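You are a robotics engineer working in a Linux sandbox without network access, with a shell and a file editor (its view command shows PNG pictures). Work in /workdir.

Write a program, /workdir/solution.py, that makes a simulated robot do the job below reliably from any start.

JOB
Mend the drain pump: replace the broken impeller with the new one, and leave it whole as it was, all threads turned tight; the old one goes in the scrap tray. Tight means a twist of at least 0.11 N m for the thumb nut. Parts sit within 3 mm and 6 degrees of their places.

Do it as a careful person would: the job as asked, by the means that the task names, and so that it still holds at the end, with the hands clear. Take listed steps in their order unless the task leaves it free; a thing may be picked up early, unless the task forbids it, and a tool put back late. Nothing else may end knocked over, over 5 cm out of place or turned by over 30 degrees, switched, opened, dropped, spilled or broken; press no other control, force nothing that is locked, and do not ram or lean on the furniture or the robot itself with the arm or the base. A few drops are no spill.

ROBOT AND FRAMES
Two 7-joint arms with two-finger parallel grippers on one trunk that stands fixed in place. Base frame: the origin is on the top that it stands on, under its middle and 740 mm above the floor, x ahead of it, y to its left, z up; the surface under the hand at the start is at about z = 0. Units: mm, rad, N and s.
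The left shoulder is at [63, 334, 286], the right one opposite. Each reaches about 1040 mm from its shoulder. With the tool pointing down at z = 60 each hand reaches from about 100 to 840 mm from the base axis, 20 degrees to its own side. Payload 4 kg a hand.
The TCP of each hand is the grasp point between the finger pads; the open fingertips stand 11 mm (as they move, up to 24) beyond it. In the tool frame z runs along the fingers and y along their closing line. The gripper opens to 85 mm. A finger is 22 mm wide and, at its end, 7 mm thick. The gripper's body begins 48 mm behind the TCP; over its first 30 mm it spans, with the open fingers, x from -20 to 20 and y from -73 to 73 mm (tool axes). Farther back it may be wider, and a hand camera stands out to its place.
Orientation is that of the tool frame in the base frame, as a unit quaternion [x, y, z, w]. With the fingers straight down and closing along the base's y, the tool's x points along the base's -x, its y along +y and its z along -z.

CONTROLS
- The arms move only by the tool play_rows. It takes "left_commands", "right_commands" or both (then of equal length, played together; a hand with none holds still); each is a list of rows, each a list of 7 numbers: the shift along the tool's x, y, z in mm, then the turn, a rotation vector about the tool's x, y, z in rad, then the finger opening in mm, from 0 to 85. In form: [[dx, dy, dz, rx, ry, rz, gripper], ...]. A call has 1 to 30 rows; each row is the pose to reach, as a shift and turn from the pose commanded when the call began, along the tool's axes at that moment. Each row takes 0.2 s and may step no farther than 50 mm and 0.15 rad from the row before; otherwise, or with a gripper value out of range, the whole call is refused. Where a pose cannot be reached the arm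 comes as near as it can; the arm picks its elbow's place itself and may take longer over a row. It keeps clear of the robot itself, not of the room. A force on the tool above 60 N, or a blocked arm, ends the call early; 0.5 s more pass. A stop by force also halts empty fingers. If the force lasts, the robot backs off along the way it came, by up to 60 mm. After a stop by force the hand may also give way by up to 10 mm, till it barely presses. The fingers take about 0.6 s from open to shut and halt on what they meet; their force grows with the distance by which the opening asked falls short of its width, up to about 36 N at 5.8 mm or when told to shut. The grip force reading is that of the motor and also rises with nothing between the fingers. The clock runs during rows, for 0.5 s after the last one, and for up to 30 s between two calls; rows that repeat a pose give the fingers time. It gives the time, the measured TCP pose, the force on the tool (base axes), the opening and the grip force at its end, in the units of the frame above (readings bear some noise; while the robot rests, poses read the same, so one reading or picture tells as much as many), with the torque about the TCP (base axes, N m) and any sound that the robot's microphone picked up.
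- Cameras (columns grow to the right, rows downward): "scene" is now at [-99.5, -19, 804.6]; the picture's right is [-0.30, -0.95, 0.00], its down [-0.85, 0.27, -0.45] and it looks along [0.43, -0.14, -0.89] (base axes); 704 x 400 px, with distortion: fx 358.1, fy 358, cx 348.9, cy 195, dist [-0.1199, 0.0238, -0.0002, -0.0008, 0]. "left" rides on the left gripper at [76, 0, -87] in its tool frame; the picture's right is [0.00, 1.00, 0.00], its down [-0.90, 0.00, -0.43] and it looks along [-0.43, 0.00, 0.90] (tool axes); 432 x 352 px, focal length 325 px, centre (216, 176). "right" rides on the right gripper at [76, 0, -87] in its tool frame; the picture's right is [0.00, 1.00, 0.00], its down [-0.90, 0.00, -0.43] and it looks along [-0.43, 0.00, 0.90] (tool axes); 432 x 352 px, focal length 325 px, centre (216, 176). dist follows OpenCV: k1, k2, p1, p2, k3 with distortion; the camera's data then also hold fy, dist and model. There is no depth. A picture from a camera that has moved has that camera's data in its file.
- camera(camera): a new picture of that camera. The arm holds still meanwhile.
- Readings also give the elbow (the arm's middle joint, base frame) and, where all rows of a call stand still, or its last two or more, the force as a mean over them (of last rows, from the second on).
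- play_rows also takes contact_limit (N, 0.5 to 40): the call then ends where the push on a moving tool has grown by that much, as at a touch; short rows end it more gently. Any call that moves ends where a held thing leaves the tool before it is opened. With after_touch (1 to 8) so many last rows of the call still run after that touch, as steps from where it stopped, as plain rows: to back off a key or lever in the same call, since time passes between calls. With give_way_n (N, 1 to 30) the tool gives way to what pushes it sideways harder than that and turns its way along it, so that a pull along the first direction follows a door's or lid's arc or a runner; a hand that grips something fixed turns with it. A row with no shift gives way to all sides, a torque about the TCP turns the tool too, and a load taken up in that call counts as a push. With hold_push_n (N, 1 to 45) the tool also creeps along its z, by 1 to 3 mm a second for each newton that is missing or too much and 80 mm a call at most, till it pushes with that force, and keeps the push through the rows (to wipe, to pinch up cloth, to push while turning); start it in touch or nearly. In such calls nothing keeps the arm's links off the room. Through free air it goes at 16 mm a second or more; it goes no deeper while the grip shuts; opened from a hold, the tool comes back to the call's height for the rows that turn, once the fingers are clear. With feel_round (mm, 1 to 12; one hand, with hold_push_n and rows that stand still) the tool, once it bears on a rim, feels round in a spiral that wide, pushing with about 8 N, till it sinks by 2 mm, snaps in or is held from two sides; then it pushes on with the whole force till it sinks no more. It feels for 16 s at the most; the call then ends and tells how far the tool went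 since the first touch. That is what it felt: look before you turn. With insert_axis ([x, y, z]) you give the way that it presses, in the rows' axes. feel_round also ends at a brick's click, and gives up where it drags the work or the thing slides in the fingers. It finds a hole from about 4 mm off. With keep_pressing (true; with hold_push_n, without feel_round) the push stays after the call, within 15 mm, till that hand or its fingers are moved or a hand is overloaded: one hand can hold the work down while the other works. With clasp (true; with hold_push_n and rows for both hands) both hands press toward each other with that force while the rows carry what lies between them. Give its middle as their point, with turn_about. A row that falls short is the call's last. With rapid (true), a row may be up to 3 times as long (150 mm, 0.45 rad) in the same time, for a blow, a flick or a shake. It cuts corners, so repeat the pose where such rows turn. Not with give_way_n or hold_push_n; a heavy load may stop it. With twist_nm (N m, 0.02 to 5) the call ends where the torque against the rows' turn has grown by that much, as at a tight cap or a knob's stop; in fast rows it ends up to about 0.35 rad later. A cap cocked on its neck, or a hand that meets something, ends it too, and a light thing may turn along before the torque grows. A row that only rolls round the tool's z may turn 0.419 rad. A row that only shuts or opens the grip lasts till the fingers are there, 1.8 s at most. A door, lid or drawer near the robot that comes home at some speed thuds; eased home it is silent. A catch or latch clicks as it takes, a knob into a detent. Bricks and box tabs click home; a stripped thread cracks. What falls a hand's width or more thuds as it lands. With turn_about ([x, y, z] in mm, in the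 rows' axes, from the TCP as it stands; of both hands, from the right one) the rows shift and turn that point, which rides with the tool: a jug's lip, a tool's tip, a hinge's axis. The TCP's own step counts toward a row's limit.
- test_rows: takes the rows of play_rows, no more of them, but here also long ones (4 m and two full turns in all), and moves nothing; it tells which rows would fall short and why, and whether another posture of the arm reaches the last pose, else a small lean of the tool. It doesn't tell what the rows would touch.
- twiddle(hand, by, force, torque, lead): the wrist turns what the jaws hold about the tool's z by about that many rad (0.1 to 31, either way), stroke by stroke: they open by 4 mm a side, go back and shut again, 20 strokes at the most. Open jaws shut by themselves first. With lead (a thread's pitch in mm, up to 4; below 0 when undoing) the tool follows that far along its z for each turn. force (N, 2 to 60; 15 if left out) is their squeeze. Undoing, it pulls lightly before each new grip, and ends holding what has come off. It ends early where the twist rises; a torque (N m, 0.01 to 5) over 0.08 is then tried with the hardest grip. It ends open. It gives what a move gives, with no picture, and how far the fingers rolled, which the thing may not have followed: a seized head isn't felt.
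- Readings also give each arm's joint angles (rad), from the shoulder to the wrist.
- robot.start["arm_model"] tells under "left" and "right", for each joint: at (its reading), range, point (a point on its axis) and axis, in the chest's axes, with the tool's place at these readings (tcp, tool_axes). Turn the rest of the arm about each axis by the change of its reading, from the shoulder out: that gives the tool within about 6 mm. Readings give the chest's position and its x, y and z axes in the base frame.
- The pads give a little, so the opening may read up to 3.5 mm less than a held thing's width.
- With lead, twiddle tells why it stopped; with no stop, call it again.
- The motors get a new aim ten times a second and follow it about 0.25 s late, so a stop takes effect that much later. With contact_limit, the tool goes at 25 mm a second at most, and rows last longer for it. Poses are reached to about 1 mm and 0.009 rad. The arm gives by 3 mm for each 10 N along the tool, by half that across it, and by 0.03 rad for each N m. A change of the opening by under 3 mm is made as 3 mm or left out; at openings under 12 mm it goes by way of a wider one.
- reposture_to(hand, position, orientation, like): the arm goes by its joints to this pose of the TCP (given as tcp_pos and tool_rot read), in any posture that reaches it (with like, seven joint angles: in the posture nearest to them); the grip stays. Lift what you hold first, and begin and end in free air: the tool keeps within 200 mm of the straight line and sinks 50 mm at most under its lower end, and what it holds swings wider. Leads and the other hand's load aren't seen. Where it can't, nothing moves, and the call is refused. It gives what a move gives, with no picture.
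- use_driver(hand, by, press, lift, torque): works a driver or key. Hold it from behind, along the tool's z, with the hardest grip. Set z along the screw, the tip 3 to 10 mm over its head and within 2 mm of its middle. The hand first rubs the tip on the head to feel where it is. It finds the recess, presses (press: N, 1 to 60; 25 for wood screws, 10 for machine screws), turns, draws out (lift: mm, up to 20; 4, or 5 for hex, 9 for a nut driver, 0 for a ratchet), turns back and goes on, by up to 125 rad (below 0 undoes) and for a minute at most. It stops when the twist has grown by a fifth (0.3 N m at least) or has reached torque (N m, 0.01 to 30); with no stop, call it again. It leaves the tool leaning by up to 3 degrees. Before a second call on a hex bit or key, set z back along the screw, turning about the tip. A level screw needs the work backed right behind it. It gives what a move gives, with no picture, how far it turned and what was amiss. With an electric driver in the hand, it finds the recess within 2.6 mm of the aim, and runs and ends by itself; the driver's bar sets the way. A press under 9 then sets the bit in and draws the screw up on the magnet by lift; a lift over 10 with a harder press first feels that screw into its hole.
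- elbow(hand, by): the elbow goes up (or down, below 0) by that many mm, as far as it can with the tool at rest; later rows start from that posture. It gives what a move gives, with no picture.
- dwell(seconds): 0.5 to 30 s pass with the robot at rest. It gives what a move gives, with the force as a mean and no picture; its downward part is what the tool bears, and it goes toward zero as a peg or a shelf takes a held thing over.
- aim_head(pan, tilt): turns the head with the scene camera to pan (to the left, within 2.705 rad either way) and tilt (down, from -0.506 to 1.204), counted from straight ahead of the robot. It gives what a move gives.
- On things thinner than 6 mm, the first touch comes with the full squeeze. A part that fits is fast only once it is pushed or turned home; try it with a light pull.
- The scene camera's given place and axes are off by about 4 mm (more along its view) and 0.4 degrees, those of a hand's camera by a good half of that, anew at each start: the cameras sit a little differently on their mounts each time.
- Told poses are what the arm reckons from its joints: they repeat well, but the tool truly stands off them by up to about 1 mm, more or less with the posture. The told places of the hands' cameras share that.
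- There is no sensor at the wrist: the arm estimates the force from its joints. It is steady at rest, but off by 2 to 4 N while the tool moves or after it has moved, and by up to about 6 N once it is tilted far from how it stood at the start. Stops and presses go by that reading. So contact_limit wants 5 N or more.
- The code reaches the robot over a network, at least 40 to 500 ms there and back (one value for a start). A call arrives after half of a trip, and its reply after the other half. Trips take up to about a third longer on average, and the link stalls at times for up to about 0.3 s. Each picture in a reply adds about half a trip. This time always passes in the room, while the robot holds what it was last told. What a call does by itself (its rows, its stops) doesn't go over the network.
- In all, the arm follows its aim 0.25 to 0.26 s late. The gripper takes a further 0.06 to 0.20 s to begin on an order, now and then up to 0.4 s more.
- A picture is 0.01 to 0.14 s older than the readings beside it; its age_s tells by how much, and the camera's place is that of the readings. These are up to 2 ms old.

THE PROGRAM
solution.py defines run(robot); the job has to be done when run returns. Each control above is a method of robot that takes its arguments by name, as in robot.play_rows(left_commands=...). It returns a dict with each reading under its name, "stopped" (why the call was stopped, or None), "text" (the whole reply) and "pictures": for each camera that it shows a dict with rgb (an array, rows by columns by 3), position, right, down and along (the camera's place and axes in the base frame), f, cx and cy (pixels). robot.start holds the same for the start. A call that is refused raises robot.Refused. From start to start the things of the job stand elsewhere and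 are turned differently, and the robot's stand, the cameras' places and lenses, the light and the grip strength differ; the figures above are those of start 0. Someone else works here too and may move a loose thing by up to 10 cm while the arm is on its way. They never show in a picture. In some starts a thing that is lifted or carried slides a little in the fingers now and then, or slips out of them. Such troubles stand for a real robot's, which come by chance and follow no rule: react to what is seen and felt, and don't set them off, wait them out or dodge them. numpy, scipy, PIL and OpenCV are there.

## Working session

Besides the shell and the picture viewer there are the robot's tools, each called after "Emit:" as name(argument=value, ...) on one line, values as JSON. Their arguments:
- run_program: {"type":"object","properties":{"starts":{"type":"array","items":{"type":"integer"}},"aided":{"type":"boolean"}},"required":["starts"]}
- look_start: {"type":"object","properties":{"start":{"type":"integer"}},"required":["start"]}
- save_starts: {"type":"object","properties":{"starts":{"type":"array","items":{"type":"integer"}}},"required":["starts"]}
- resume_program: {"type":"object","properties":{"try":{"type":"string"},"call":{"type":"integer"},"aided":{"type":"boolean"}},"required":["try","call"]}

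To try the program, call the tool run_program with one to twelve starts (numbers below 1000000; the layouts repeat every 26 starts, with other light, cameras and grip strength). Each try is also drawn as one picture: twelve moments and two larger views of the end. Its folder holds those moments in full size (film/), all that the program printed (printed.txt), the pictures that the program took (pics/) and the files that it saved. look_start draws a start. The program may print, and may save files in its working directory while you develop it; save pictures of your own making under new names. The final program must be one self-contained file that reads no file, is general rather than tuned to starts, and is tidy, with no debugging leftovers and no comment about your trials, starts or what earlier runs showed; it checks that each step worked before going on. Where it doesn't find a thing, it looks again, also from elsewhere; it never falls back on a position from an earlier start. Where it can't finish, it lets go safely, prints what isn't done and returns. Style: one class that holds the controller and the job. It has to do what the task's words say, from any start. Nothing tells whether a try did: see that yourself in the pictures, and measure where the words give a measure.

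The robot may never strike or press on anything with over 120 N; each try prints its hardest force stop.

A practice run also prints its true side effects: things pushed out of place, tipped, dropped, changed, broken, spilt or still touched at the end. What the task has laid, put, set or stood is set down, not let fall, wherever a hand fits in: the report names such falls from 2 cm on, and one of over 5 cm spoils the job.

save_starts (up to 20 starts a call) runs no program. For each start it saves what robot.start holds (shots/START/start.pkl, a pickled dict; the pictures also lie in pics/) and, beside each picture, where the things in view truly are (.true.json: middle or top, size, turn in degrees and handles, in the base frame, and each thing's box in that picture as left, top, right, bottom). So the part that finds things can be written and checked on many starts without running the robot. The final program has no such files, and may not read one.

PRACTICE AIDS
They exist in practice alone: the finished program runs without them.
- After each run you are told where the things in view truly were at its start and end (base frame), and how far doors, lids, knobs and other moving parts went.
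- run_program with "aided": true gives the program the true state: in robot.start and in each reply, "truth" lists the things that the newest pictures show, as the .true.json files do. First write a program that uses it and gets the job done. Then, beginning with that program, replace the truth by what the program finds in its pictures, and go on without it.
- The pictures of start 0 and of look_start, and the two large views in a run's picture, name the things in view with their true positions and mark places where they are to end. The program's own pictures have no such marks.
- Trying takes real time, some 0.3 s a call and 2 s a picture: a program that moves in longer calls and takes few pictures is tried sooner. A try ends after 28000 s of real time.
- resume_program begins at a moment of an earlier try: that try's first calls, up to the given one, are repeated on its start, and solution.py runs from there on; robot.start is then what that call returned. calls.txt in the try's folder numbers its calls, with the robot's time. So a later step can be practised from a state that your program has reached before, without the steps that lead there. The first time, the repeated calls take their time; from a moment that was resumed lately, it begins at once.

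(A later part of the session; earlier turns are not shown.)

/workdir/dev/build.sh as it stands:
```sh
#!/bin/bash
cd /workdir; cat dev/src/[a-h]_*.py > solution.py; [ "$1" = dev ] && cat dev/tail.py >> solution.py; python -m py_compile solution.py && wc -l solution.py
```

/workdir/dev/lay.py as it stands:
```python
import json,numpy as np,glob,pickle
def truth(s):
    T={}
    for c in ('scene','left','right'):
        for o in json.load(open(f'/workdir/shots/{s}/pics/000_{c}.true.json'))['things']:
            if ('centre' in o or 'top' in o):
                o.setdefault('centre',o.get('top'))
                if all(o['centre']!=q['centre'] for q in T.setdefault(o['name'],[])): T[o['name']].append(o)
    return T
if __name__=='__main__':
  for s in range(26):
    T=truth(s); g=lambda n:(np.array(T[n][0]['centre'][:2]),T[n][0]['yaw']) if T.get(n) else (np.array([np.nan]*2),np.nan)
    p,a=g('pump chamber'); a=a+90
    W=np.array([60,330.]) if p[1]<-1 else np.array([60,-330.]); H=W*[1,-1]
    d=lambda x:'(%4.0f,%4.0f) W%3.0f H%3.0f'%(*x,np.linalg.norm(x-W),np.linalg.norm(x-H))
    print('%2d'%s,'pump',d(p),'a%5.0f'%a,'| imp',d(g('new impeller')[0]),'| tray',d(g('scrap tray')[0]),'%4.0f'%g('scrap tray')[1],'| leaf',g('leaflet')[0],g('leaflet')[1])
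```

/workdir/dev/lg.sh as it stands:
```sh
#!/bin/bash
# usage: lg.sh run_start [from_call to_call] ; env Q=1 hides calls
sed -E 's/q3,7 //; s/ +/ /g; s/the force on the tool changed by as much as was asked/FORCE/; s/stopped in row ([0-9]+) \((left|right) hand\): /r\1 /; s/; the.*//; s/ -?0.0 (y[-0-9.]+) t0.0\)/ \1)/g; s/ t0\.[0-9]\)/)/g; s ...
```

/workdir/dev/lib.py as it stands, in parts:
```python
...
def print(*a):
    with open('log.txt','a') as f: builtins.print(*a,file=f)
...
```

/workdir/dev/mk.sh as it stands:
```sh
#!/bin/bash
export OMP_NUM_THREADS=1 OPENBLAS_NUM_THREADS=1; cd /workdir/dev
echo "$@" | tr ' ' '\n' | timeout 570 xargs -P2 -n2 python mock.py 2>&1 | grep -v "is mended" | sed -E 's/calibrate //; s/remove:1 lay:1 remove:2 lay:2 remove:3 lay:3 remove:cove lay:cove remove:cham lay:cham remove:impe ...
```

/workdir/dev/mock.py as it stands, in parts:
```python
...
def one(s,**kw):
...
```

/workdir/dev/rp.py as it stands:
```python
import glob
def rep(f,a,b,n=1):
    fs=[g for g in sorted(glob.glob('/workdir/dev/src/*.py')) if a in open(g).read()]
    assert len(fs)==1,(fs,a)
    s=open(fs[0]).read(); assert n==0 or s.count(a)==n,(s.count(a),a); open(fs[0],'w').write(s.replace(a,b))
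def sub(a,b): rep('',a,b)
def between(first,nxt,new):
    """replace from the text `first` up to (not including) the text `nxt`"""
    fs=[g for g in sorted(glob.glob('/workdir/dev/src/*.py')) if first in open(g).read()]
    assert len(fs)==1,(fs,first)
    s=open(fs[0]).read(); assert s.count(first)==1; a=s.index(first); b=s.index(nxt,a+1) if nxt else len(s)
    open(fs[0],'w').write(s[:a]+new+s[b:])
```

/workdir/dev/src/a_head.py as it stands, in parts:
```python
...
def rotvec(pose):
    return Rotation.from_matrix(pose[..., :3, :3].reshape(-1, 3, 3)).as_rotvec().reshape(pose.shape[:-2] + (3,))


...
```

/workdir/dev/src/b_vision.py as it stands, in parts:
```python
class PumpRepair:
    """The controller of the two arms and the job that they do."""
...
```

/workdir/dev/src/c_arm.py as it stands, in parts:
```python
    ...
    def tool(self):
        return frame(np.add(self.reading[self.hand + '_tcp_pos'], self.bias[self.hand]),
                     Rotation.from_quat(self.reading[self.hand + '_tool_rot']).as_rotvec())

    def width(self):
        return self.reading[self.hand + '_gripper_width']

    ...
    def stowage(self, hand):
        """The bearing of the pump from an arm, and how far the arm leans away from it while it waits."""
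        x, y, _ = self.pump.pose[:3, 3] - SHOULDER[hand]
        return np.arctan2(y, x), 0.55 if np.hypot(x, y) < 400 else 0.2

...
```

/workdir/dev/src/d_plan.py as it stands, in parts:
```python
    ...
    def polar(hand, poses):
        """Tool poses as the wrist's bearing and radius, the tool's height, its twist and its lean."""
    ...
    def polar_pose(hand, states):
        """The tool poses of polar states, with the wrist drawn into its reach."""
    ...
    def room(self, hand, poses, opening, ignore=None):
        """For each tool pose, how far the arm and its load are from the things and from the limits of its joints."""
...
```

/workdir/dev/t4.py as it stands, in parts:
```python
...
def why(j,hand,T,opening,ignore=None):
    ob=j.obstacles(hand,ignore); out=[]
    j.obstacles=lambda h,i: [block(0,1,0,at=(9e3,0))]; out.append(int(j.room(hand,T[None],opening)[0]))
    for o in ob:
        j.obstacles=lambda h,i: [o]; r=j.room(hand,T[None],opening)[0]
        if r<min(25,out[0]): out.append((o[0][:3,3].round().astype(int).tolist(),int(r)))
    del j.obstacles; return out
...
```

```bash
cd /workdir/dev; cat t4.py; cat > t12.py <<'E'
from t4 import *
import mock
use=PumpRepair.use
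def use2(j,hand):
    try: use(j,hand)
    except RuntimeError:
        goal=j.polar_pose(j.hand, np.array([j.stowage(j.hand)[0], 330, 420, np.pi, 0, 0]))
        start,end=j.polar(j.hand,np.array([j.tool(),goal]))
        for radius in 340,530:
            corners=np.array([start,start,start,end,end,end]); corners[1:5,2]=420; corners[2:4,1]=radius
            states=np.concatenate([np.linspace(a,b,c) for a,b,c in zip(corners,corners[1:],(8,10,36,10,8))])
            poses=j.polar_pose(j.hand,states); room=j.room(j.hand,poses,54)
            print(room.round()); k=room.argmin(); print(states[k],poses[k,:3,3],why(j,j.hand,poses[k],54))
        print([(p.name,None if p.pose is None else p.pose[:2,3].round()) for p in j.things])
        raise
PumpRepair.use=use2
one(12)
E
OMP_NUM_THREADS=1 timeout 300 python t12.py; cat m21.txt
```

```text
from mock import *
def why(j,hand,T,opening,ignore=None):
    ob=j.obstacles(hand,ignore); out=[]
    j.obstacles=lambda h,i: [block(0,1,0,at=(9e3,0))]; out.append(int(j.room(hand,T[None],opening)[0]))
    for o in ob:
        j.obstacles=lambda h,i: [o]; r=j.room(hand,T[None],opening)[0]
        if r<min(25,out[0]): out.append((o[0][:3,3].round().astype(int).tolist(),int(r)))
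    del j.obstacles; return out
if __name__=='__main__':
    m,j=one(1)
    print(j.tool().round(2)); print([f[0][:3,3].round() for f in j.fixtures])
    for y in YAWS[::3]: print(why(j,j.hand,upright(j.pump.pose[:3,3]+190*UP,y)@DOWN,85))
    print(why(j,j.hand,j.tool(),85))
    m,j=one(13); im=(j.bare*128+j.table*64).astype(np.uint8)[::-1,::-1]; print(j.tool().round(2),why(j,j.hand,j.tool(),30))
    cv2.imwrite('m0.png',np.hstack([cv2.cvtColor(im,cv2.COLOR_GRAY2BGR)[90:442],m.lastim[...,::-1]]))
[ 21.  14.  -0. -11. -18. -18. -20. -27. -27. -27. -27. -27. -18. -10.  -4.   0.   3.   4.   4.   5.   5.   6.   6.   7.   8.   8.   9.   9.  10.  11.  11.  12.  13.  14.  14.  15.  16.  17.  17.
  18.  19.  20.  20.  21.  22.  23.  24.  25.  26.  27.  27.  28.  29.  30.  30.  30.  30.  30.  30.  30.  30.  30.  30.  30.  30.  30.  30.  30.  30.  30.  30.  30.]
[  1.03 702.46 420.     2.64   0.19   0.34] [254.05  98.97 420.  ] [-26, ([0, 0, 75], -26), ([-135, 0, 425], -26), ([60, 330, 175], -26), ([60, -330, 175], -26), ([1651, -190, 750], -26), ([1651, -190, 1030], -26), ([147, 1675, 750], -26), ([147, 1675, 1030], -26), ([163, -2078, 750], -26), ([163, -2078, 1030], -26), ([333, -225, 137], -26), ([350, -224, 5], -26), ([51, 376, 516], -26), ([160, -172, 6], -26), ([160, -172, 56], -26), ([160, -172, 63], -26), ([102, 39, 14], -26), ([164, -6, 14], -26), ([105, -22, 14], -26), ([162, 56, 14], -26), ([134, 17, 10], -26), ([301, 199, 10], -26), ([15, -160, 14], -26), ([-18, -141, 12], -26), ([48, -179, 3], -26), ([19, -122, 3], -26), ([-16, -182, 3], -26), ([240, 110, 4], -26), ([240, 110, 18], -26), ([277, 119, 4], -26), ([216, 139, 4], -26), ([234, 72, 4], -26), ([195, -340, 8], -26), ([345, 80, 8], -26), ([345, 140, 8], -26)]
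[ 21.  14.  -0. -11. -18. -18. -20. -27. -27. -27. -27. -27. -27. -27. -27. -27. -20. -16. -16. -15. -15. -14. -14. -13. -13. -12. -12. -11. -10. -10.  -9.  -9.  -8.  -7.  -7.  -6.  -5.  -5.  -4.
  -3.  -3.  -2.  -1.  -0.   1.   1.   2.   3.   4.   5.   6.   7.   8.   9.   9.  14.  18.  21.  24.  26.  28.  29.  30.  30.  30.  30.  30.  30.  30.  30.  30.  30.]
[  1.03 702.46 420.     2.64   0.19   0.34] [254.05  98.97 420.  ] [-26, ([0, 0, 75], -26), ([-135, 0, 425], -26), ([60, 330, 175], -26), ([60, -330, 175], -26), ([1651, -190, 750], -26), ([1651, -190, 1030], -26), ([147, 1675, 750], -26), ([147, 1675, 1030], -26), ([163, -2078, 750], -26), ([163, -2078, 1030], -26), ([333, -225, 137], -26), ([350, -224, 5], -26), ([51, 376, 516], -26), ([160, -172, 6], -26), ([160, -172, 56], -26), ([160, -172, 63], -26), ([102, 39, 14], -26), ([164, -6, 14], -26), ([105, -22, 14], -26), ([162, 56, 14], -26), ([134, 17, 10], -26), ([301, 199, 10], -26), ([15, -160, 14], -26), ([-18, -141, 12], -26), ([48, -179, 3], -26), ([19, -122, 3], -26), ([-16, -182, 3], -26), ([240, 110, 4], -26), ([240, 110, 18], -26), ([277, 119, 4], -26), ([216, 139, 4], -26), ([234, 72, 4], -26), ([195, -340, 8], -26), ([345, 80, 8], -26), ([345, 140, 8], -26)]
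[('pump', array([ 160., -172.])), ('scrap tray', array([133.,  17.])), ('broken impeller', array([134.,  17.])), ('new impeller', array([301., 199.])), ('pump chamber', array([  15., -160.])), ('inlet cover', array([240., 110.])), ('thumb nut 1', array([ 195., -340.])), ('thumb nut 2', array([345.,  80.])), ('thumb nut 3', array([345., 140.]))]
Stopped: the right arm cannot make way. Not done: fitting the new impeller; fitting the pump chamber; fitting the inlet cover; making room to turn the nuts; fitting the thumb nut 3; fitting the thumb nut 2; fitting the thumb nut 1; tightening the thumb nuts; moving the pump back to its place.
12 FAIL sim 742 real 65 calls 183 pics 47 minroom 31 lean 22  arcs [264, 264, 141] ['741 out of reach right [323.4  213.08 219.92]'] 
    use:left calibrate shift_pump:[ 0. 28.] remove:1 lay:1 remove:2 lay:2 remove:3 lay:3 remove:cove lay:cove remove:cham lay:cham remove:impe discard:impe discard:impe pick:impe use:right pick:impe install:impe lay:impe pick:impe use:left
```

```bash
cd /workdir/dev; cat > e1.py <<'E'
from rp import *
between("        found = []\n        for height in np.unique(np.maximum((0, 175", "        return [self.polar_pose(self.hand, states) for _", '''        heights, found = np.unique(np.maximum((0, 175, 260, 335, 410), max(start[2], end[2]))), []
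        leans = (1, 0) if norm([start[4:], end[4:]]) > 0.07 else (0,)
        for height, radius, lean in product(heights, (None, 190, 260, 340, 430, 530), leans):
            corners = np.array([start, start, start, end, end, end])
            corners[1:5, 2] = height
            corners[1:5, 4:] *= lean
            if radius:
                corners[2:4, 1] = radius
            states = np.concatenate([np.linspace(one, other, count) for one, other, count
                                     in zip(corners, corners[1:], (12, 10, 36, 10, 12))])
            poses = self.polar_pose(self.hand, states)
            steps = inv(poses[:-1]) @ poses[1:]
            rows = np.maximum(norm(steps[:, :3, 3], axis=1) / 38, norm(rotvec(steps), axis=1) / 0.12) + 1e-6
            room = self.room(self.hand, poses, max(self.grip, self.width()))
            if room.min() > min(0, room[0], room[-1]) - 1.5:
                marks = np.linspace(0, rows.sum(), int(rows.sum()) + 2)[1:]
                spaced = np.stack([np.interp(marks, np.r_[0, rows.cumsum()], column) for column in states.T], 1)
                found.append((rows @ (1 + ((25 - room[1:]).clip(0) / 8) ** 2), spaced))
''')
E
python e1.py; cat m21.txt; ./mk.sh 12 3 19 14
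```

```text
19 OK sim 1446 real 81 calls 357 pics 82 minroom 46 lean 0  arcs [264, 136, 264] [] 
    use:left .. discard discard pick use:right pick install lay pick use:left install .. shift_pump:[0. 0.]
12 OK sim 1491 real 85 calls 365 pics 86 minroom 31 lean 22  arcs [264, 264, 141] [] 
    use:left shift_pump:[ 0. 28.] .. discard discard pick use:right pick install lay pick use:left install .. shift_pump:[  0. -28.]
14 OK sim 1462 real 59 calls 364 pics 82 minroom 26 lean 0  arcs [264, 218, 136] [] 
    use:right .. discard discard lay pick use:left discard pick use:right pick install .. shift_pump:[ 0. -0.]
3 OK sim 1381 real 59 calls 318 pics 79 minroom 37 lean 29  arcs [264, 264, 264] ['676 out of reach left [   6.16 -242.44  153.58]', '676 out of reach left [   6.16 -242.44  115.85]', '676 out of reach left [   6.16 -242.44   78.12]'] 
    use:left .. discard discard discard pick pick install lay pick install .. shift_pump:[ 0. -0.]
```

```bash
cd /workdir/dev; cat m21.txt; ./build.sh dev; cp -r src src_020
```

```text
23 OK sim 1405 real 75 calls 339 pics 80 minroom 42 lean 0  arcs [264, 136, 264] [] 
    use:left .. discard discard pick pick install .. shift_pump:[0. 0.]
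21 OK sim 1394 real 76 calls 338 pics 80 minroom 33 lean 0  arcs [264, 264, 136] [] 
    use:right .. discard discard pick pick install .. shift_pump:[-0. -0.]
22 OK sim 1412 real 73 calls 338 pics 80 minroom 32 lean 0  arcs [264, 264, 136] [] 
    use:right .. discard discard pick pick install .. shift_pump:[-0. -0.]
24 OK sim 1406 real 74 calls 338 pics 80 minroom 34 lean 0  arcs [264, 264, 136] [] 
    use:right .. discard discard pick pick install .. shift_pump:[-0. -0.]
25 OK sim 1580 real 82 calls 418 pics 89 minroom 34 lean 0  arcs [264, 264, 46] ['937 out of reach right [175.05 327.68 265.1 ]'] 
    use:right .. discard discard pick pick install .. shift_pump:[-0. -0.]
1302 solution.py
```

Emit:
run_program(starts=[0,8,9,12,13,2,19,5,11,3,18,25], aided=true)

```text
start 0: the program ran to its end; ended at 1278 s after 504 calls; force stops 0; side effects: none; picture: runs/020_start0/film.png
truly, at the start (base frame, mm): new impeller middle [271.0, -99.0, 11.0], turned -113.0 degrees; pump chamber middle [160.0, -200.0, 76.0], turned -90.0 degrees; inlet cover middle [175.0, -200.0, 108.0], turned -90.0 degrees; thumb nut middle [210.0, -200.0, 104.0], turned -90.0 degrees; thumb nut middle [139.0, -155.0, 104.0], turned -90.0 degrees; thumb nut middle [139.0, -245.0, 104.0], turned -90.0 degrees; scrap tray top [183.0, 92.0, 4.0], turned -98.0 degrees; leaflet middle [461.0, -259.0, 133.0], turned -94.0 degrees
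truly, at the end (base frame, mm): new impeller middle [162.0, -197.0, 74.0], turned -150.0 degrees; pump chamber middle [161.0, -198.0, 76.0], turned -90.0 degrees; inlet cover middle [176.0, -198.0, 108.0], turned -90.0 degrees; thumb nut middle [212.0, -197.0, 104.0], turned 8.0 degrees; thumb nut middle [140.0, -152.0, 104.0], turned -11.0 degrees; thumb nut middle [141.0, -243.0, 104.0], turned -63.0 degrees; broken impeller middle [182.0, 95.0, 15.0], turned -68.0 degrees; scrap tray top [183.0, 92.0, 4.0], turned -98.0 degrees; pump motor middle [162.0, -197.0, 55.0], turned -90.0 degrees; leaflet middle [461.0, -259.0, 133.0], turned -94.0 degrees; scrap tray middle [183.0, 92.0, 13.0], turned -98.0 degrees
The pump is mended.

start 8: the program ran to its end; ended at 1348 s after 536 calls; force stops 0; side effects: none; picture: runs/020_start8/film.png
truly, at the start (base frame, mm): new impeller middle [144.0, 55.0, 11.0], turned 129.0 degrees; pump chamber middle [160.0, 200.0, 76.0], turned -90.0 degrees; inlet cover middle [174.0, 200.0, 108.0], turned -90.0 degrees; thumb nut middle [210.0, 200.0, 104.0], turned -90.0 degrees; thumb nut middle [139.0, 245.0, 104.0], turned -90.0 degrees; thumb nut middle [139.0, 155.0, 104.0], turned -90.0 degrees; leaflet middle [464.0, 173.0, 133.0], turned -73.0 degrees; pump motor middle [160.0, 200.0, 55.0], turned -90.0 degrees; scrap tray middle [206.0, 479.0, 13.0], turned -112.0 degrees
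truly, at the end (base frame, mm): new impeller middle [165.0, 198.0, 74.0], turned 150.0 degrees; pump chamber middle [164.0, 198.0, 76.0], turned -90.0 degrees; inlet cover middle [178.0, 197.0, 108.0], turned -90.0 degrees; thumb nut middle [214.0, 197.0, 104.0], turned 78.0 degrees; thumb nut middle [143.0, 243.0, 104.0], turned -2.0 degrees; thumb nut middle [143.0, 152.0, 104.0], turned -2.0 degrees; pump motor middle [164.0, 197.0, 55.0], turned -90.0 degrees; leaflet middle [464.0, 173.0, 133.0], turned -73.0 degrees; scrap tray middle [206.0, 480.0, 13.0], turned -112.0 degrees
The pump is mended.

start 9: the program ran to its end; ended at 1422 s after 526 calls; force stops 0; side effects: none; picture: runs/020_start9/film.png
truly, at the start (base frame, mm): new impeller middle [163.0, -325.0, 11.0], turned 68.0 degrees; pump chamber middle [160.0, -200.0, 76.0], turned -90.0 degrees; inlet cover middle [175.0, -200.0, 108.0], turned -90.0 degrees; thumb nut middle [210.0, -200.0, 104.0], turned -90.0 degrees; thumb nut middle [139.0, -155.0, 104.0], turned -90.0 degrees; thumb nut middle [139.0, -245.0, 104.0], turned -90.0 degrees; scrap tray top [181.0, 13.0, 4.0], turned -63.0 degrees; leaflet middle [363.0, -311.0, 133.0], turned -89.0 degrees
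truly, at the end (base frame, mm): new impeller middle [161.0, -197.0, 74.0], turned 30.0 degrees; pump chamber middle [160.0, -197.0, 76.0], turned -90.0 degrees; inlet cover middle [175.0, -197.0, 108.0], turned -90.0 degrees; thumb nut middle [211.0, -197.0, 104.0], turned 7.0 degrees; thumb nut middle [140.0, -151.0, 104.0], turned 5.0 degrees; thumb nut middle [139.0, -242.0, 104.0], turned -74.0 degrees; broken impeller middle [181.0, 14.0, 15.0], turned -32.0 degrees; scrap tray top [181.0, 13.0, 4.0], turned -63.0 degrees; pump motor middle [161.0, -197.0, 55.0], turned -90.0 degrees; leaflet middle [363.0, -311.0, 133.0], turned -89.0 degrees; scrap tray middle [181.0, 13.0, 13.0], turned -63.0 degrees
The pump is mended.

start 12: the program ran to its end; ended at 258 s after 154 calls; force stops 0; side effects: none; picture: runs/020_start12/film.png
truly, at the start (base frame, mm): new impeller middle [-1.0, -495.0, 11.0], turned -75.0 degrees; pump chamber middle [160.0, -200.0, 76.0], turned -90.0 degrees; inlet cover middle [175.0, -200.0, 108.0], turned -90.0 degrees; thumb nut middle [210.0, -200.0, 104.0], turned -90.0 degrees; thumb nut middle [139.0, -155.0, 104.0], turned -90.0 degrees; thumb nut middle [139.0, -245.0, 104.0], turned -90.0 degrees; scrap tray top [133.0, 17.0, 4.0], turned -126.0 degrees; leaflet middle [352.0, -227.0, 133.0], turned -85.0 degrees
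truly, at the end (base frame, mm): new impeller middle [-1.0, -495.0, 11.0], turned -75.0 degrees; pump chamber middle [161.0, -174.0, 76.0], turned -90.0 degrees; inlet cover middle [175.0, -174.0, 108.0], turned -90.0 degrees; thumb nut middle [195.0, -340.0, 8.0], turned 22.0 degrees; thumb nut middle [140.0, -129.0, 104.0], turned -90.0 degrees; thumb nut middle [140.0, -220.0, 104.0], turned -90.0 degrees; scrap tray top [133.0, 17.0, 4.0], turned -126.0 degrees; leaflet middle [352.0, -227.0, 133.0], turned -85.0 degrees; pump motor middle [161.0, -174.0, 55.0], turned -90.0 degrees; scrap tray middle [133.0, 17.0, 13.0], turned -126.0 degrees
Stopped: the left arm cannot make way. Not done: taking off the thumb nut 2; taking off the thumb nut 3; taking off the inlet cover; taking off the pump chamber; putting the broken impeller in the scrap tray; fitting the new impeller; fitting the pump chamber; fitting the inlet cover; making room to turn the nuts; fitting the thumb nut 3; fitting the thumb nut 2; fitting the thumb nut 1; tightening the thumb nuts; moving the pump back to its place.

start 13: the program ran to its end; ended at 1429 s after 521 calls; force stops 0; side effects: none; picture: runs/020_start13/film.png
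truly, at the start (base frame, mm): new impeller middle [104.0, 168.0, 11.0], turned -165.0 degrees; pump chamber middle [90.0, -150.0, 76.0], turned 90.0 degrees; inlet cover middle [76.0, -150.0, 108.0], turned 90.0 degrees; thumb nut middle [40.0, -150.0, 104.0], turned 90.0 degrees; thumb nut middle [111.0, -195.0, 104.0], turned 90.0 degrees; thumb nut middle [111.0, -105.0, 104.0], turned 90.0 degrees; scrap tray top [239.0, -333.0, 4.0], turned 122.0 degrees; scrap tray middle [239.0, -333.0, 13.0], turned 122.0 degrees
truly, at the end (base frame, mm): new impeller middle [89.0, -152.0, 74.0], turned 150.0 degrees; pump chamber middle [89.0, -151.0, 76.0], turned 90.0 degrees; inlet cover middle [74.0, -151.0, 108.0], turned 90.0 degrees; thumb nut middle [39.0, -151.0, 104.0], turned -165.0 degrees; thumb nut middle [110.0, -197.0, 104.0], turned -135.0 degrees; thumb nut middle [110.0, -106.0, 104.0], turned 137.0 degrees; pump motor middle [89.0, -151.0, 55.0], turned 90.0 degrees; leaflet middle [-191.0, -190.0, 133.0], turned 84.0 degrees; scrap tray middle [239.0, -333.0, 13.0], turned 122.0 degrees
The pump is mended.

start 2: the program ran to its end; ended at 1279 s after 504 calls; force stops 0; side effects: none; picture: runs/020_start2/film.png
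truly, at the start (base frame, mm): new impeller middle [336.0, -411.0, 11.0], turned -131.0 degrees; pump chamber middle [184.0, -241.0, 76.0], turned -45.0 degrees; inlet cover middle [194.0, -230.0, 108.0], turned -45.0 degrees; thumb nut middle [219.0, -205.0, 104.0], turned -45.0 degrees; thumb nut middle [137.0, -223.0, 104.0], turned -45.0 degrees; thumb nut middle [201.0, -287.0, 104.0], turned -45.0 degrees; scrap tray top [68.0, -115.0, 4.0], turned -79.0 degrees; leaflet middle [398.0, -12.0, 133.0], turned -44.0 degrees; pump motor middle [184.0, -240.0, 55.0], turned -45.0 degrees
truly, at the end (base frame, mm): new impeller middle [184.0, -240.0, 74.0], turned -164.0 degrees; pump chamber middle [183.0, -239.0, 76.0], turned -44.0 degrees; inlet cover middle [194.0, -230.0, 108.0], turned -45.0 degrees; thumb nut middle [219.0, -204.0, 104.0], turned 61.0 degrees; thumb nut middle [136.0, -223.0, 104.0], turned 62.0 degrees; thumb nut middle [201.0, -287.0, 104.0], turned 24.0 degrees; broken impeller middle [68.0, -114.0, 15.0], turned 12.0 degrees; scrap tray top [68.0, -115.0, 4.0], turned -79.0 degrees; pump motor middle [184.0, -240.0, 55.0], turned -44.0 degrees; scrap tray middle [68.0, -115.0, 13.0], turned -79.0 degrees; leaflet middle [398.0, -12.0, 133.0], turned -44.0 degrees
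The pump chamber slipped from the fingers.
The pump is mended.

start 19: the program ran to its end; ended at 1378 s after 515 calls; force stops 0; side effects: none; picture: runs/020_start19/film.png
truly, at the start (base frame, mm): new impeller middle [337.0, -527.0, 11.0], turned -123.0 degrees; pump chamber middle [184.0, -241.0, 76.0], turned -45.0 degrees; inlet cover middle [194.0, -230.0, 108.0], turned -45.0 degrees; thumb nut middle [219.0, -205.0, 104.0], turned -45.0 degrees; thumb nut middle [137.0, -223.0, 104.0], turned -45.0 degrees; thumb nut middle [201.0, -287.0, 104.0], turned -45.0 degrees; scrap tray top [59.0, -122.0, 4.0], turned -65.0 degrees; leaflet middle [300.0, 56.0, 133.0], turned -33.0 degrees
truly, at the end (base frame, mm): new impeller middle [185.0, -241.0, 74.0], turned -104.0 degrees; pump chamber middle [185.0, -242.0, 76.0], turned -44.0 degrees; inlet cover middle [195.0, -231.0, 108.0], turned -45.0 degrees; thumb nut middle [220.0, -205.0, 104.0], turned 44.0 degrees; thumb nut middle [138.0, -225.0, 104.0], turned 32.0 degrees; thumb nut middle [202.0, -288.0, 104.0], turned 23.0 degrees; broken impeller middle [58.0, -121.0, 15.0], turned 26.0 degrees; scrap tray top [59.0, -122.0, 4.0], turned -65.0 degrees; pump motor middle [185.0, -241.0, 55.0], turned -44.0 degrees; scrap tray middle [59.0, -122.0, 13.0], turned -65.0 degrees; leaflet middle [300.0, 56.0, 133.0], turned -33.0 degrees
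The new impeller slipped from the fingers.
The pump chamber slipped from the fingers.
The pump is mended.

start 5: the program ran to its end; ended at 1436 s after 511 calls; force stops 0; side effects: none; picture: runs/020_start5/film.png
truly, at the start (base frame, mm): new impeller middle [343.0, -366.0, 11.0], turned -105.0 degrees; pump chamber middle [184.0, -241.0, 76.0], turned -45.0 degrees; inlet cover middle [194.0, -230.0, 108.0], turned -45.0 degrees; thumb nut middle [219.0, -205.0, 104.0], turned -45.0 degrees; thumb nut middle [137.0, -223.0, 104.0], turned -45.0 degrees; thumb nut middle [201.0, -287.0, 104.0], turned -45.0 degrees; scrap tray top [6.0, -154.0, 4.0], turned -11.0 degrees; leaflet middle [380.0, -75.0, 133.0], turned -31.0 degrees
truly, at the end (base frame, mm): new impeller middle [185.0, -240.0, 74.0], turned -105.0 degrees; pump chamber middle [185.0, -240.0, 76.0], turned -45.0 degrees; inlet cover middle [195.0, -230.0, 108.0], turned -45.0 degrees; thumb nut middle [220.0, -204.0, 104.0], turned 44.0 degrees; thumb nut middle [137.0, -223.0, 104.0], turned 8.0 degrees; thumb nut middle [202.0, -286.0, 104.0], turned 28.0 degrees; broken impeller middle [6.0, -153.0, 15.0], turned -101.0 degrees; scrap tray top [6.0, -154.0, 4.0], turned -11.0 degrees; pump motor middle [185.0, -240.0, 55.0], turned -45.0 degrees; scrap tray middle [6.0, -154.0, 13.0], turned -11.0 degrees; leaflet middle [380.0, -75.0, 133.0], turned -31.0 degrees
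The pump is mended.

start 11: the program ran to its end; ended at 236 s after 142 calls; force stops 0; side effects: none; picture: runs/020_start11/film.png
truly, at the start (base frame, mm): new impeller middle [-1.0, 209.0, 11.0], turned 62.0 degrees; pump chamber middle [113.0, 170.0, 76.0], turned -135.0 degrees; inlet cover middle [123.0, 159.0, 108.0], turned -135.0 degrees; thumb nut middle [149.0, 134.0, 104.0], turned -135.0 degrees; thumb nut middle [130.0, 217.0, 104.0], turned -135.0 degrees; thumb nut middle [66.0, 153.0, 104.0], turned -135.0 degrees; scrap tray top [298.0, 389.0, 4.0], turned -107.0 degrees; leaflet middle [369.0, 75.0, 133.0], turned -147.0 degrees; scrap tray middle [298.0, 389.0, 13.0], turned -107.0 degrees; pump motor middle [113.0, 170.0, 55.0], turned -135.0 degrees
truly, at the end (base frame, mm): new impeller middle [-1.0, 209.0, 11.0], turned 62.0 degrees; pump chamber middle [113.0, 169.0, 76.0], turned -135.0 degrees; inlet cover middle [123.0, 159.0, 108.0], turned -135.0 degrees; thumb nut middle [195.0, 320.0, 8.0], turned -40.0 degrees; thumb nut middle [131.0, 216.0, 104.0], turned -135.0 degrees; thumb nut middle [66.0, 152.0, 104.0], turned -135.0 degrees; scrap tray top [298.0, 389.0, 4.0], turned -107.0 degrees; scrap tray middle [298.0, 389.0, 13.0], turned -107.0 degrees; pump motor middle [113.0, 169.0, 55.0], turned -135.0 degrees; leaflet middle [369.0, 75.0, 133.0], turned -147.0 degrees
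Stopped: the right arm cannot make way. Not done: taking off the thumb nut 2; taking off the thumb nut 3; taking off the inlet cover; taking off the pump chamber; putting the broken impeller in the scrap tray; fitting the new impeller; fitting the pump chamber; fitting the inlet cover; making room to turn the nuts; fitting the thumb nut 3; fitting the thumb nut 2; fitting the thumb nut 1; tightening the thumb nuts; moving the pump back to its place.

start 3: the program ran to its end; ended at 681 s after 300 calls; force stops 0; side effects: none; picture: runs/020_start3/film.png
truly, at the start (base frame, mm): new impeller middle [6.0, -242.0, 11.0], turned 15.0 degrees; pump chamber middle [160.0, -100.0, 76.0], turned -90.0 degrees; inlet cover middle [174.0, -100.0, 108.0], turned -90.0 degrees; thumb nut middle [210.0, -100.0, 104.0], turned -90.0 degrees; thumb nut middle [139.0, -55.0, 104.0], turned -90.0 degrees; thumb nut middle [139.0, -145.0, 104.0], turned -90.0 degrees; scrap tray top [5.0, 134.0, 4.0], turned -67.0 degrees; leaflet middle [415.0, -221.0, 133.0], turned -102.0 degrees
truly, at the end (base frame, mm): new impeller middle [7.0, -243.0, 11.0], turned 14.0 degrees; inlet cover middle [26.0, -172.0, 18.0], turned -135.0 degrees; thumb nut middle [256.0, -235.0, 8.0], turned 34.0 degrees; broken impeller middle [1.0, 132.0, 15.0], turned 158.0 degrees; scrap tray top [5.0, 134.0, 4.0], turned -67.0 degrees; pump motor middle [160.0, -100.0, 55.0], turned -90.0 degrees; scrap tray middle [5.0, 134.0, 13.0], turned -67.0 degrees; leaflet middle [415.0, -221.0, 133.0], turned -102.0 degrees
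Stopped: there is no free place for the new impeller. Not done: fitting the new impeller; fitting the pump chamber; fitting the inlet cover; making room to turn the nuts; fitting the thumb nut 3; fitting the thumb nut 2; fitting the thumb nut 1; tightening the thumb nuts; moving the pump back to its place.

start 18: the program ran to its end; ended at 958 s after 387 calls; force stops 0; side effects: none; picture: runs/020_start18/film.png
truly, at the start (base frame, mm): new impeller middle [33.0, 238.0, 11.0], turned 147.0 degrees; pump chamber middle [184.0, 241.0, 76.0], turned -135.0 degrees; inlet cover middle [194.0, 230.0, 108.0], turned -135.0 degrees; thumb nut middle [219.0, 205.0, 104.0], turned -135.0 degrees; thumb nut middle [201.0, 287.0, 104.0], turned -135.0 degrees; thumb nut middle [137.0, 223.0, 104.0], turned -135.0 degrees; scrap tray top [240.0, 509.0, 4.0], turned -100.0 degrees; leaflet middle [456.0, 148.0, 133.0], turned -123.0 degrees; scrap tray middle [240.0, 509.0, 13.0], turned -100.0 degrees; pump motor middle [184.0, 240.0, 55.0], turned -135.0 degrees
truly, at the end (base frame, mm): new impeller middle [-6.0, 283.0, 11.0], turned 56.0 degrees; pump chamber middle [58.0, 138.0, 14.0], turned -113.0 degrees; inlet cover middle [317.0, 307.0, 18.0], turned -165.0 degrees; thumb nut middle [179.0, 65.0, 8.0], turned -33.0 degrees; thumb nut middle [119.0, 66.0, 8.0], turned 3.0 degrees; thumb nut middle [179.0, 7.0, 8.0], turned -23.0 degrees; broken impeller middle [10.0, 199.0, 20.0], turned 71.0 degrees; scrap tray top [3.0, 227.0, 15.0], turned 147.0 degrees; leaflet middle [456.0, 148.0, 133.0], turned -123.0 degrees
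Stopped: the new impeller is not to be found. Not done: fitting the new impeller; fitting the pump chamber; fitting the inlet cover; making room to turn the nuts; fitting the thumb nut 3; fitting the thumb nut 2; fitting the thumb nut 1; tightening the thumb nuts; moving the pump back to its place.

start 25: the program ran to its end; ended at 1255 s after 499 calls; force stops 0; side effects: none; picture: runs/020_start25/film.png
truly, at the start (base frame, mm): new impeller middle [-1.0, 109.0, 11.0], turned 132.0 degrees; pump chamber middle [184.0, 241.0, 76.0], turned -135.0 degrees; inlet cover middle [194.0, 230.0, 108.0], turned -135.0 degrees; thumb nut middle [219.0, 205.0, 104.0], turned -135.0 degrees; thumb nut middle [201.0, 287.0, 104.0], turned -135.0 degrees; thumb nut middle [137.0, 223.0, 104.0], turned -135.0 degrees; scrap tray top [273.0, 374.0, 4.0], turned -113.0 degrees; leaflet middle [322.0, 70.0, 133.0], turned -144.0 degrees; scrap tray middle [273.0, 374.0, 13.0], turned -113.0 degrees; pump motor middle [184.0, 240.0, 55.0], turned -135.0 degrees
truly, at the end (base frame, mm): pump chamber middle [184.0, 240.0, 76.0], turned -137.0 degrees; inlet cover middle [194.0, 229.0, 108.0], turned -137.0 degrees; thumb nut middle [218.0, 204.0, 104.0], turned -5.0 degrees; thumb nut middle [202.0, 286.0, 104.0], turned -81.0 degrees; thumb nut middle [136.0, 224.0, 104.0], turned -15.0 degrees; broken impeller middle [274.0, 372.0, 15.0], turned 97.0 degrees; pump motor middle [184.0, 240.0, 55.0], turned -137.0 degrees; scrap tray middle [273.0, 374.0, 13.0], turned -113.0 degrees; leaflet middle [322.0, 70.0, 133.0], turned -144.0 degrees
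The pump is mended.
```

```bash
cd /workdir; Q=1 W=220 dev/lg.sh 020_start12 | tail -45; echo; Q=1 W=220 dev/lg.sh 020_start11 | tail -30
```

```text
 #123 test left hand would fall short: row 3, 4, 5, 6, 7, 8, 9, 10, 11, 12, 13, 14, 15, 16 (row 3: the arm would meet the other arm; short by 16.0 mm and 0.0 rad; another posture of the arm reaches the last pose)
 travel failed (160.7 -174.6 200.0 y90.0)
 #124 test left hand would fall short: row 3, 4, 5, 6, 7, 8, 9 (row 3: the arm would meet the other arm; short by 15.0 mm and 0.0 rad; another posture of the arm reaches the last pose)
 #125 test left hand would fall short: row 3, 4, 5, 6, 7, 8, 9, 10, 11 (row 3: the arm would meet the other arm; short by 17.0 mm and 0.0 rad; another posture of the arm reaches the last pose)
 #126 test left hand would fall short: row 3, 4, 5, 6, 7, 8, 9, 10, 11, 12, 13, 14, 15 (row 3: the arm would meet the other arm; short by 22.0 mm and 0.0 rad; another posture of the arm reaches the last pose)
 travel failed (160.7 -174.6 200.0 y120.0)
 #127 test left hand would fall short: row 3, 4, 5, 6, 7, 8, 9, 10, 11 (row 3: the arm would meet the other arm; short by 20.0 mm and 0.0 rad; another posture of the arm reaches the last pose)
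 #128 test left hand would fall short: row 3, 4, 5, 6, 7, 8, 9, 10, 11, 12, 13, 14, 15, 16 (row 3: the arm would meet the other arm; short by 16.0 mm and 0.0 rad; another posture of the arm reaches the last pose)
 #129 test left hand would fall short: row 3, 4, 5, 6, 7, 8, 9, 10, 11, 12, 13, 14, 15, 16, 17, 18, 19, 20 (row 3: the arm would meet the other arm; short by 20.0 mm and 0.0 rad; another posture of the arm reaches the la
 travel failed (160.7 -174.6 200.0 y60.0)
 #130 test left hand would fall short: row 3, 4, 5, 6, 7, 8, 9, 10, 11, 12, 13, 14, 15 (row 3: the arm would meet the other arm; short by 21.0 mm and 0.0 rad; another posture of the arm reaches the last pose)
 #131 test left hand would fall short: row 3, 4, 5, 6, 7, 8, 9, 10, 11 (row 3: the arm would meet the other arm; short by 16.0 mm and 0.0 rad; another posture of the arm reaches the last pose)
 #132 test left hand would fall short: row 3, 4, 5, 6, 7, 8, 9, 10, 11, 12, 13, 14, 15, 16, 17, 18, 19, 20 (row 3: the arm would meet the other arm; short by 18.0 mm and 0.0 rad; another posture of the arm reaches the la
 travel failed (160.7 -174.6 200.0 y150.0)
 #133 test left hand would fall short: row 3, 4, 5, 6, 7, 8, 9, 10, 11, 12, 13, 14, 15, 16, 17, 18, 19, 20 (row 3: the arm would meet the other arm; short by 20.0 mm and 0.0 rad; another posture of the arm reaches the la
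 #134 test left hand would fall short: row 3, 4, 5, 6, 7, 8, 9, 10, 11, 12, 13, 14, 15, 16, 17, 18, 19, 20, 21, 22, 23, 24 (row 3: the arm would meet the other arm; short by 22.0 mm and 0.0 rad; another posture of the ar
 #135 test left hand would fall short: row 3, 4, 5, 6, 7, 8, 9, 10, 11, 12, 13, 14, 15, 16, 17, 18, 19, 20, 21, 22, 23, 24, 25, 26, 27, 28, 29 (row 3: the arm would meet the other arm; short by 21.0 mm and 0.0 rad; anoth
 travel failed (160.7 -174.6 200.0 y30.0)
 #136 test left hand would fall short: row 3, 4, 5, 6, 7, 8, 9, 10, 11, 12, 13, 14, 15, 16, 17, 18, 19, 20 (row 3: the arm would meet the other arm; short by 18.0 mm and 0.0 rad; another posture of the arm reaches the la
 #137 test left hand would fall short: row 3, 4, 5, 6, 7, 8, 9, 10, 11, 12, 13, 14, 15, 16, 17, 18, 19, 20, 21, 22, 23, 24 (row 3: the arm would meet the other arm; short by 21.0 mm and 0.0 rad; another posture of the ar
 #138 test left hand would fall short: row 3, 4, 5, 6, 7, 8, 9, 10, 11, 12, 13, 14, 15 (row 3: the arm would meet the other arm; short by 21.0 mm and 0.0 rad; another posture of the arm reaches the last pose)
 travel failed (160.7 -174.6 200.0 y180.0)
 #139 test left hand would fall short: row 3, 4, 5, 6, 7, 8, 9, 10, 11, 12, 13, 14, 15, 16, 17, 18, 19, 20, 21, 22, 23, 24 (row 3: the arm would meet the other arm; short by 22.0 mm and 0.0 rad; another posture of the ar
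 #140 test left hand would fall short: row 3, 4, 5, 6, 7, 8, 9, 10, 11, 12, 13, 14, 15, 16, 17, 18, 19, 20, 21, 22, 23, 24, 25, 26, 27, 28, 29 (row 3: the arm would meet the other arm; short by 20.0 mm and 0.0 rad; anoth
 #141 test left hand would fall short: row 2, 3, 4, 5, 6, 7, 8, 9, 10, 11, 12, 13, 14, 15, 16, 17, 18 (row 2: the arm would meet the other arm; short by 20.0 mm and 0.0 rad; another posture of the arm reaches the last po
 travel failed (160.7 -174.6 200.0 y-0.0)
 #142 test left hand would fall short: row 3, 4, 5, 6, 7, 8, 9, 10, 11, 12, 13, 14, 15, 16, 17, 18, 19, 20 (row 3: the arm would meet the other arm; short by 18.0 mm and 0.0 rad; another posture of the arm reaches the la
 #143 test left hand would fall short: row 3, 4, 5, 6, 7, 8, 9, 10, 11, 12, 13, 14, 15, 16, 17, 18, 19, 20, 21, 22, 23, 24 (row 3: the arm would meet the other arm; short by 20.0 mm and 0.0 rad; another posture of the ar
 #144 test left hand would fall short: row 3, 4, 5, 6, 7, 8, 9, 10, 11, 12, 13, 14, 15, 16, 17, 18, 19, 20, 21, 22, 23, 24, 25, 26, 27, 28, 29 (row 3: the arm would meet the other arm; short by 18.0 mm and 0.0 rad; anoth
 travel failed (160.7 -174.6 200.0 y-150.0)
 #145 test left hand would fall short: row 3, 4, 5, 6, 7, 8, 9, 10, 11, 12, 13, 14, 15, 16, 17, 18, 19, 20, 21, 22, 23, 24, 25, 26, 27, 28, 29 (row 3: the arm would meet the other arm; short by 20.0 mm and 0.0 rad; anoth
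 #146 test left hand would fall short: row 2, 3, 4, 5 (row 2: the arm would meet the other arm; short by 33.0 mm and 0.0 rad; another posture of the arm reaches the last pose)
 #147 test left hand would fall short: row 2, 3, 4, 5, 6, 7, 8, 9, 10, 11, 12, 13, 14, 15, 16, 17 (row 2: the arm would meet the other arm; short by 18.0 mm and 0.0 rad; another posture of the arm reaches the last pose)
 travel failed (160.7 -174.6 200.0 y-30.0)
 #148 test left hand would fall short: row 3, 4, 5, 6, 7, 8, 9, 10, 11, 12, 13 (row 3: the arm would meet the other arm; short by 12.0 mm and 0.0 rad; another posture of the arm reaches the last pose)
 #149 test left hand would fall short: row 3, 4, 5, 6, 7, 8 (row 3: the arm would meet the other arm; short by 17.0 mm and 0.0 rad; another posture of the arm reaches the last pose)
 #150 test left hand would fall short: row 3, 4, 5, 6, 7, 8, 9, 10, 11, 12, 13 (row 3: the arm would meet the other arm; short by 21.0 mm and 0.0 rad; another posture of the arm reaches the last pose)
 travel failed (160.7 -202.4 198.1 y90.0 t8.0)
 #151 test left hand would fall short: row 3, 4, 5, 6, 7, 8, 9, 10, 11, 12, 13, 14, 15, 16, 17 (row 3: the arm would meet the other arm; short by 18.0 mm and 0.0 rad; another posture of the arm reaches the last pose)
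 #152 test left hand would fall short: row 3, 4, 5, 6, 7, 8, 9, 10, 11, 12, 13, 14, 15, 16, 17 (row 3: the arm would meet the other arm; short by 18.0 mm and 0.0 rad; another posture of the arm reaches the last pose)
 #153 test left hand would fall short: row 3, 4, 5, 6, 7, 8, 9, 10, 11, 12, 13, 14, 15, 16, 17 (row 3: the arm would meet the other arm; short by 15.0 mm and 0.0 rad; another posture of the arm reaches the last pose)
 travel failed (124.6 6.4 420.0 y101.3)
> withdraw t248
 #154 t258 n4 cl15 (195.2 -339.4 158.4 y105.8) F [-1.2 -0.4 1.3] w85.2 0.0 -0.1 E137,-31,487 STOP r3 the arm was blocked (arm near the other arm)
END t258 calls 154 pics 19

 #121 test right hand would fall short: row 1, 2, 3, 4, 5, 6, 7, 8, 9, 10, 11, 12, 13, 14, 15, 16, 17, 18, 19, 20, 21, 22, 23 (row 1: the arm would meet the other arm; short by 30.0 mm and 0.0 rad; another posture of the
 #122 test right hand would fall short: row 1, 2, 3, 4, 5, 6, 7 (row 1: the arm would meet the other arm; short by 31.0 mm and 0.0 rad; another posture of the arm reaches the last pose)
 #123 test right hand would fall short: row 1, 2, 3, 4, 5, 6, 7, 8, 9, 10, 11, 12, 13, 14, 15, 16, 17, 18, 19, 20, 21, 22, 23, 24, 25, 26 (row 1: the arm would meet the other arm; short by 37.0 mm and 0.0 rad; another po
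 travel failed (113.8 168.7 200.0 y-30.0)
 #124 test right hand would fall short: row 1, 2, 3, 4, 5, 6, 7, 8, 9, 10, 11, 12, 13, 14, 15, 16 (row 1: the arm would meet the other arm; short by 30.0 mm and 0.0 rad; another posture of the arm reaches the last pose)
 #125 test right hand would fall short: row 1, 2, 3, 4, 5, 6, 7, 8, 9, 10, 11, 12, 13, 14, 15, 16, 17, 18, 19 (row 1: the arm would meet the other arm; short by 31.0 mm and 0.0 rad; another posture of the arm reaches the
 #126 test right hand would fall short: row 1, 2, 3, 4, 5, 6, 7 (row 1: the arm would meet the other arm; short by 30.0 mm and 0.0 rad; another posture of the arm reaches the last pose)
 travel failed (113.8 168.7 200.0 y180.0)
 #127 test right hand would fall short: row 1, 2, 3, 4, 5, 6, 7, 8, 9, 10, 11, 12, 13, 14, 15, 16, 17, 18, 19, 20, 21, 22, 23, 24, 25, 26, 27 (row 1: the arm would meet the other arm; short by 30.0 mm and 0.0 rad; anothe
 #128 test right hand would fall short: row 1, 2, 3, 4, 5 (row 1: the arm would meet the other arm; short by 30.0 mm and 0.0 rad; another posture of the arm reaches the last pose)
 #129 test right hand would fall short: row 1, 2, 3, 4, 5, 6, 7, 8, 9, 10, 11, 12, 13, 14, 15, 16, 17, 18, 19, 20, 21, 22, 23 (row 1: the arm would meet the other arm; short by 31.0 mm and 0.0 rad; another posture of the
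 travel failed (113.8 168.7 200.0 y-0.0)
 #130 test right hand would fall short: row 1, 2, 3, 4, 5, 6, 7, 8, 9, 10, 11, 12, 13, 14, 15, 16, 17, 18, 19, 20 (row 1: the arm would meet the other arm; short by 30.0 mm and 0.0 rad; another posture of the arm reaches
 #131 test right hand would fall short: row 1, 2, 3, 4, 5, 6, 7, 8, 9, 10, 11, 12, 13, 14, 15, 16, 17, 18, 19, 20, 21, 22, 23, 24 (row 1: the arm would meet the other arm; short by 30.0 mm and 0.0 rad; another posture of
 #132 test right hand would fall short: row 1, 2, 3, 4, 5, 6, 7 (row 1: the arm would meet the other arm; short by 31.0 mm and 0.0 rad; another posture of the arm reaches the last pose)
 travel failed (113.8 168.7 200.0 y150.0)
 #133 test right hand would fall short: row 1, 2, 3, 4, 5, 6, 7, 8, 9, 10, 11, 12, 13, 14, 15, 16 (row 1: the arm would meet the other arm; short by 56.0 mm and 0.0 rad; another posture of the arm reaches the last pose)
 #134 test right hand would fall short: row 1, 2, 3, 4, 5, 6, 7, 8, 9, 10, 11, 12, 13, 14, 15, 16, 17, 18, 19, 20, 21, 22, 23, 24, 25, 26, 27, 28 (row 1: the arm would meet the other arm; short by 30.0 mm and 0.0 rad; an
 #135 test right hand would fall short: row 1, 2, 3, 4 (row 1: the arm would meet the other arm; short by 31.0 mm and 0.0 rad; another posture of the arm reaches the last pose)
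 travel failed (113.8 168.7 200.0 y30.0)
 #136 test right hand would fall short: row 1, 2, 3, 4, 5, 6, 7, 8 (row 1: the arm would meet the other arm; short by 28.0 mm and 0.0 rad; another posture of the arm reaches the last pose)
 #137 test right hand would fall short: row 1, 2, 3, 4, 5, 6, 7, 8 (row 1: the arm would meet the other arm; short by 29.0 mm and 0.0 rad; another posture of the arm reaches the last pose)
 #138 test right hand would fall short: row 1, 2, 3, 4, 5, 6, 7, 8, 9, 10, 11, 12, 13 (row 1: the arm would meet the other arm; short by 29.0 mm and 0.0 rad; another posture of the arm reaches the last pose)
 travel failed (127.7 192.8 198.1 y-120.0 t8.0)
 #139 test right hand would fall short: row 1, 2, 3, 4, 5, 6, 7, 8, 9, 10, 11, 12, 13, 14, 15, 16, 17 (row 1: the arm would meet the other arm; short by 36.0 mm and 0.0 rad; another posture of the arm reaches the last po
 #140 test right hand would fall short: row 1, 2, 3, 4, 5, 6, 7, 8, 9, 10, 11, 12, 13, 14, 15, 16, 17 (row 1: the arm would meet the other arm; short by 36.0 mm and 0.0 rad; another posture of the arm reaches the last po
 #141 test right hand would fall short: row 1, 2, 3, 4, 5, 6, 7, 8, 9, 10, 11, 12, 13, 14, 15 (row 1: the arm would meet the other arm; short by 36.0 mm and 0.0 rad; another posture of the arm reaches the last pose)
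 travel failed (95.4 -1.9 420.0 y-96.2)
> withdraw t228
END t236 calls 142 pics 15
```

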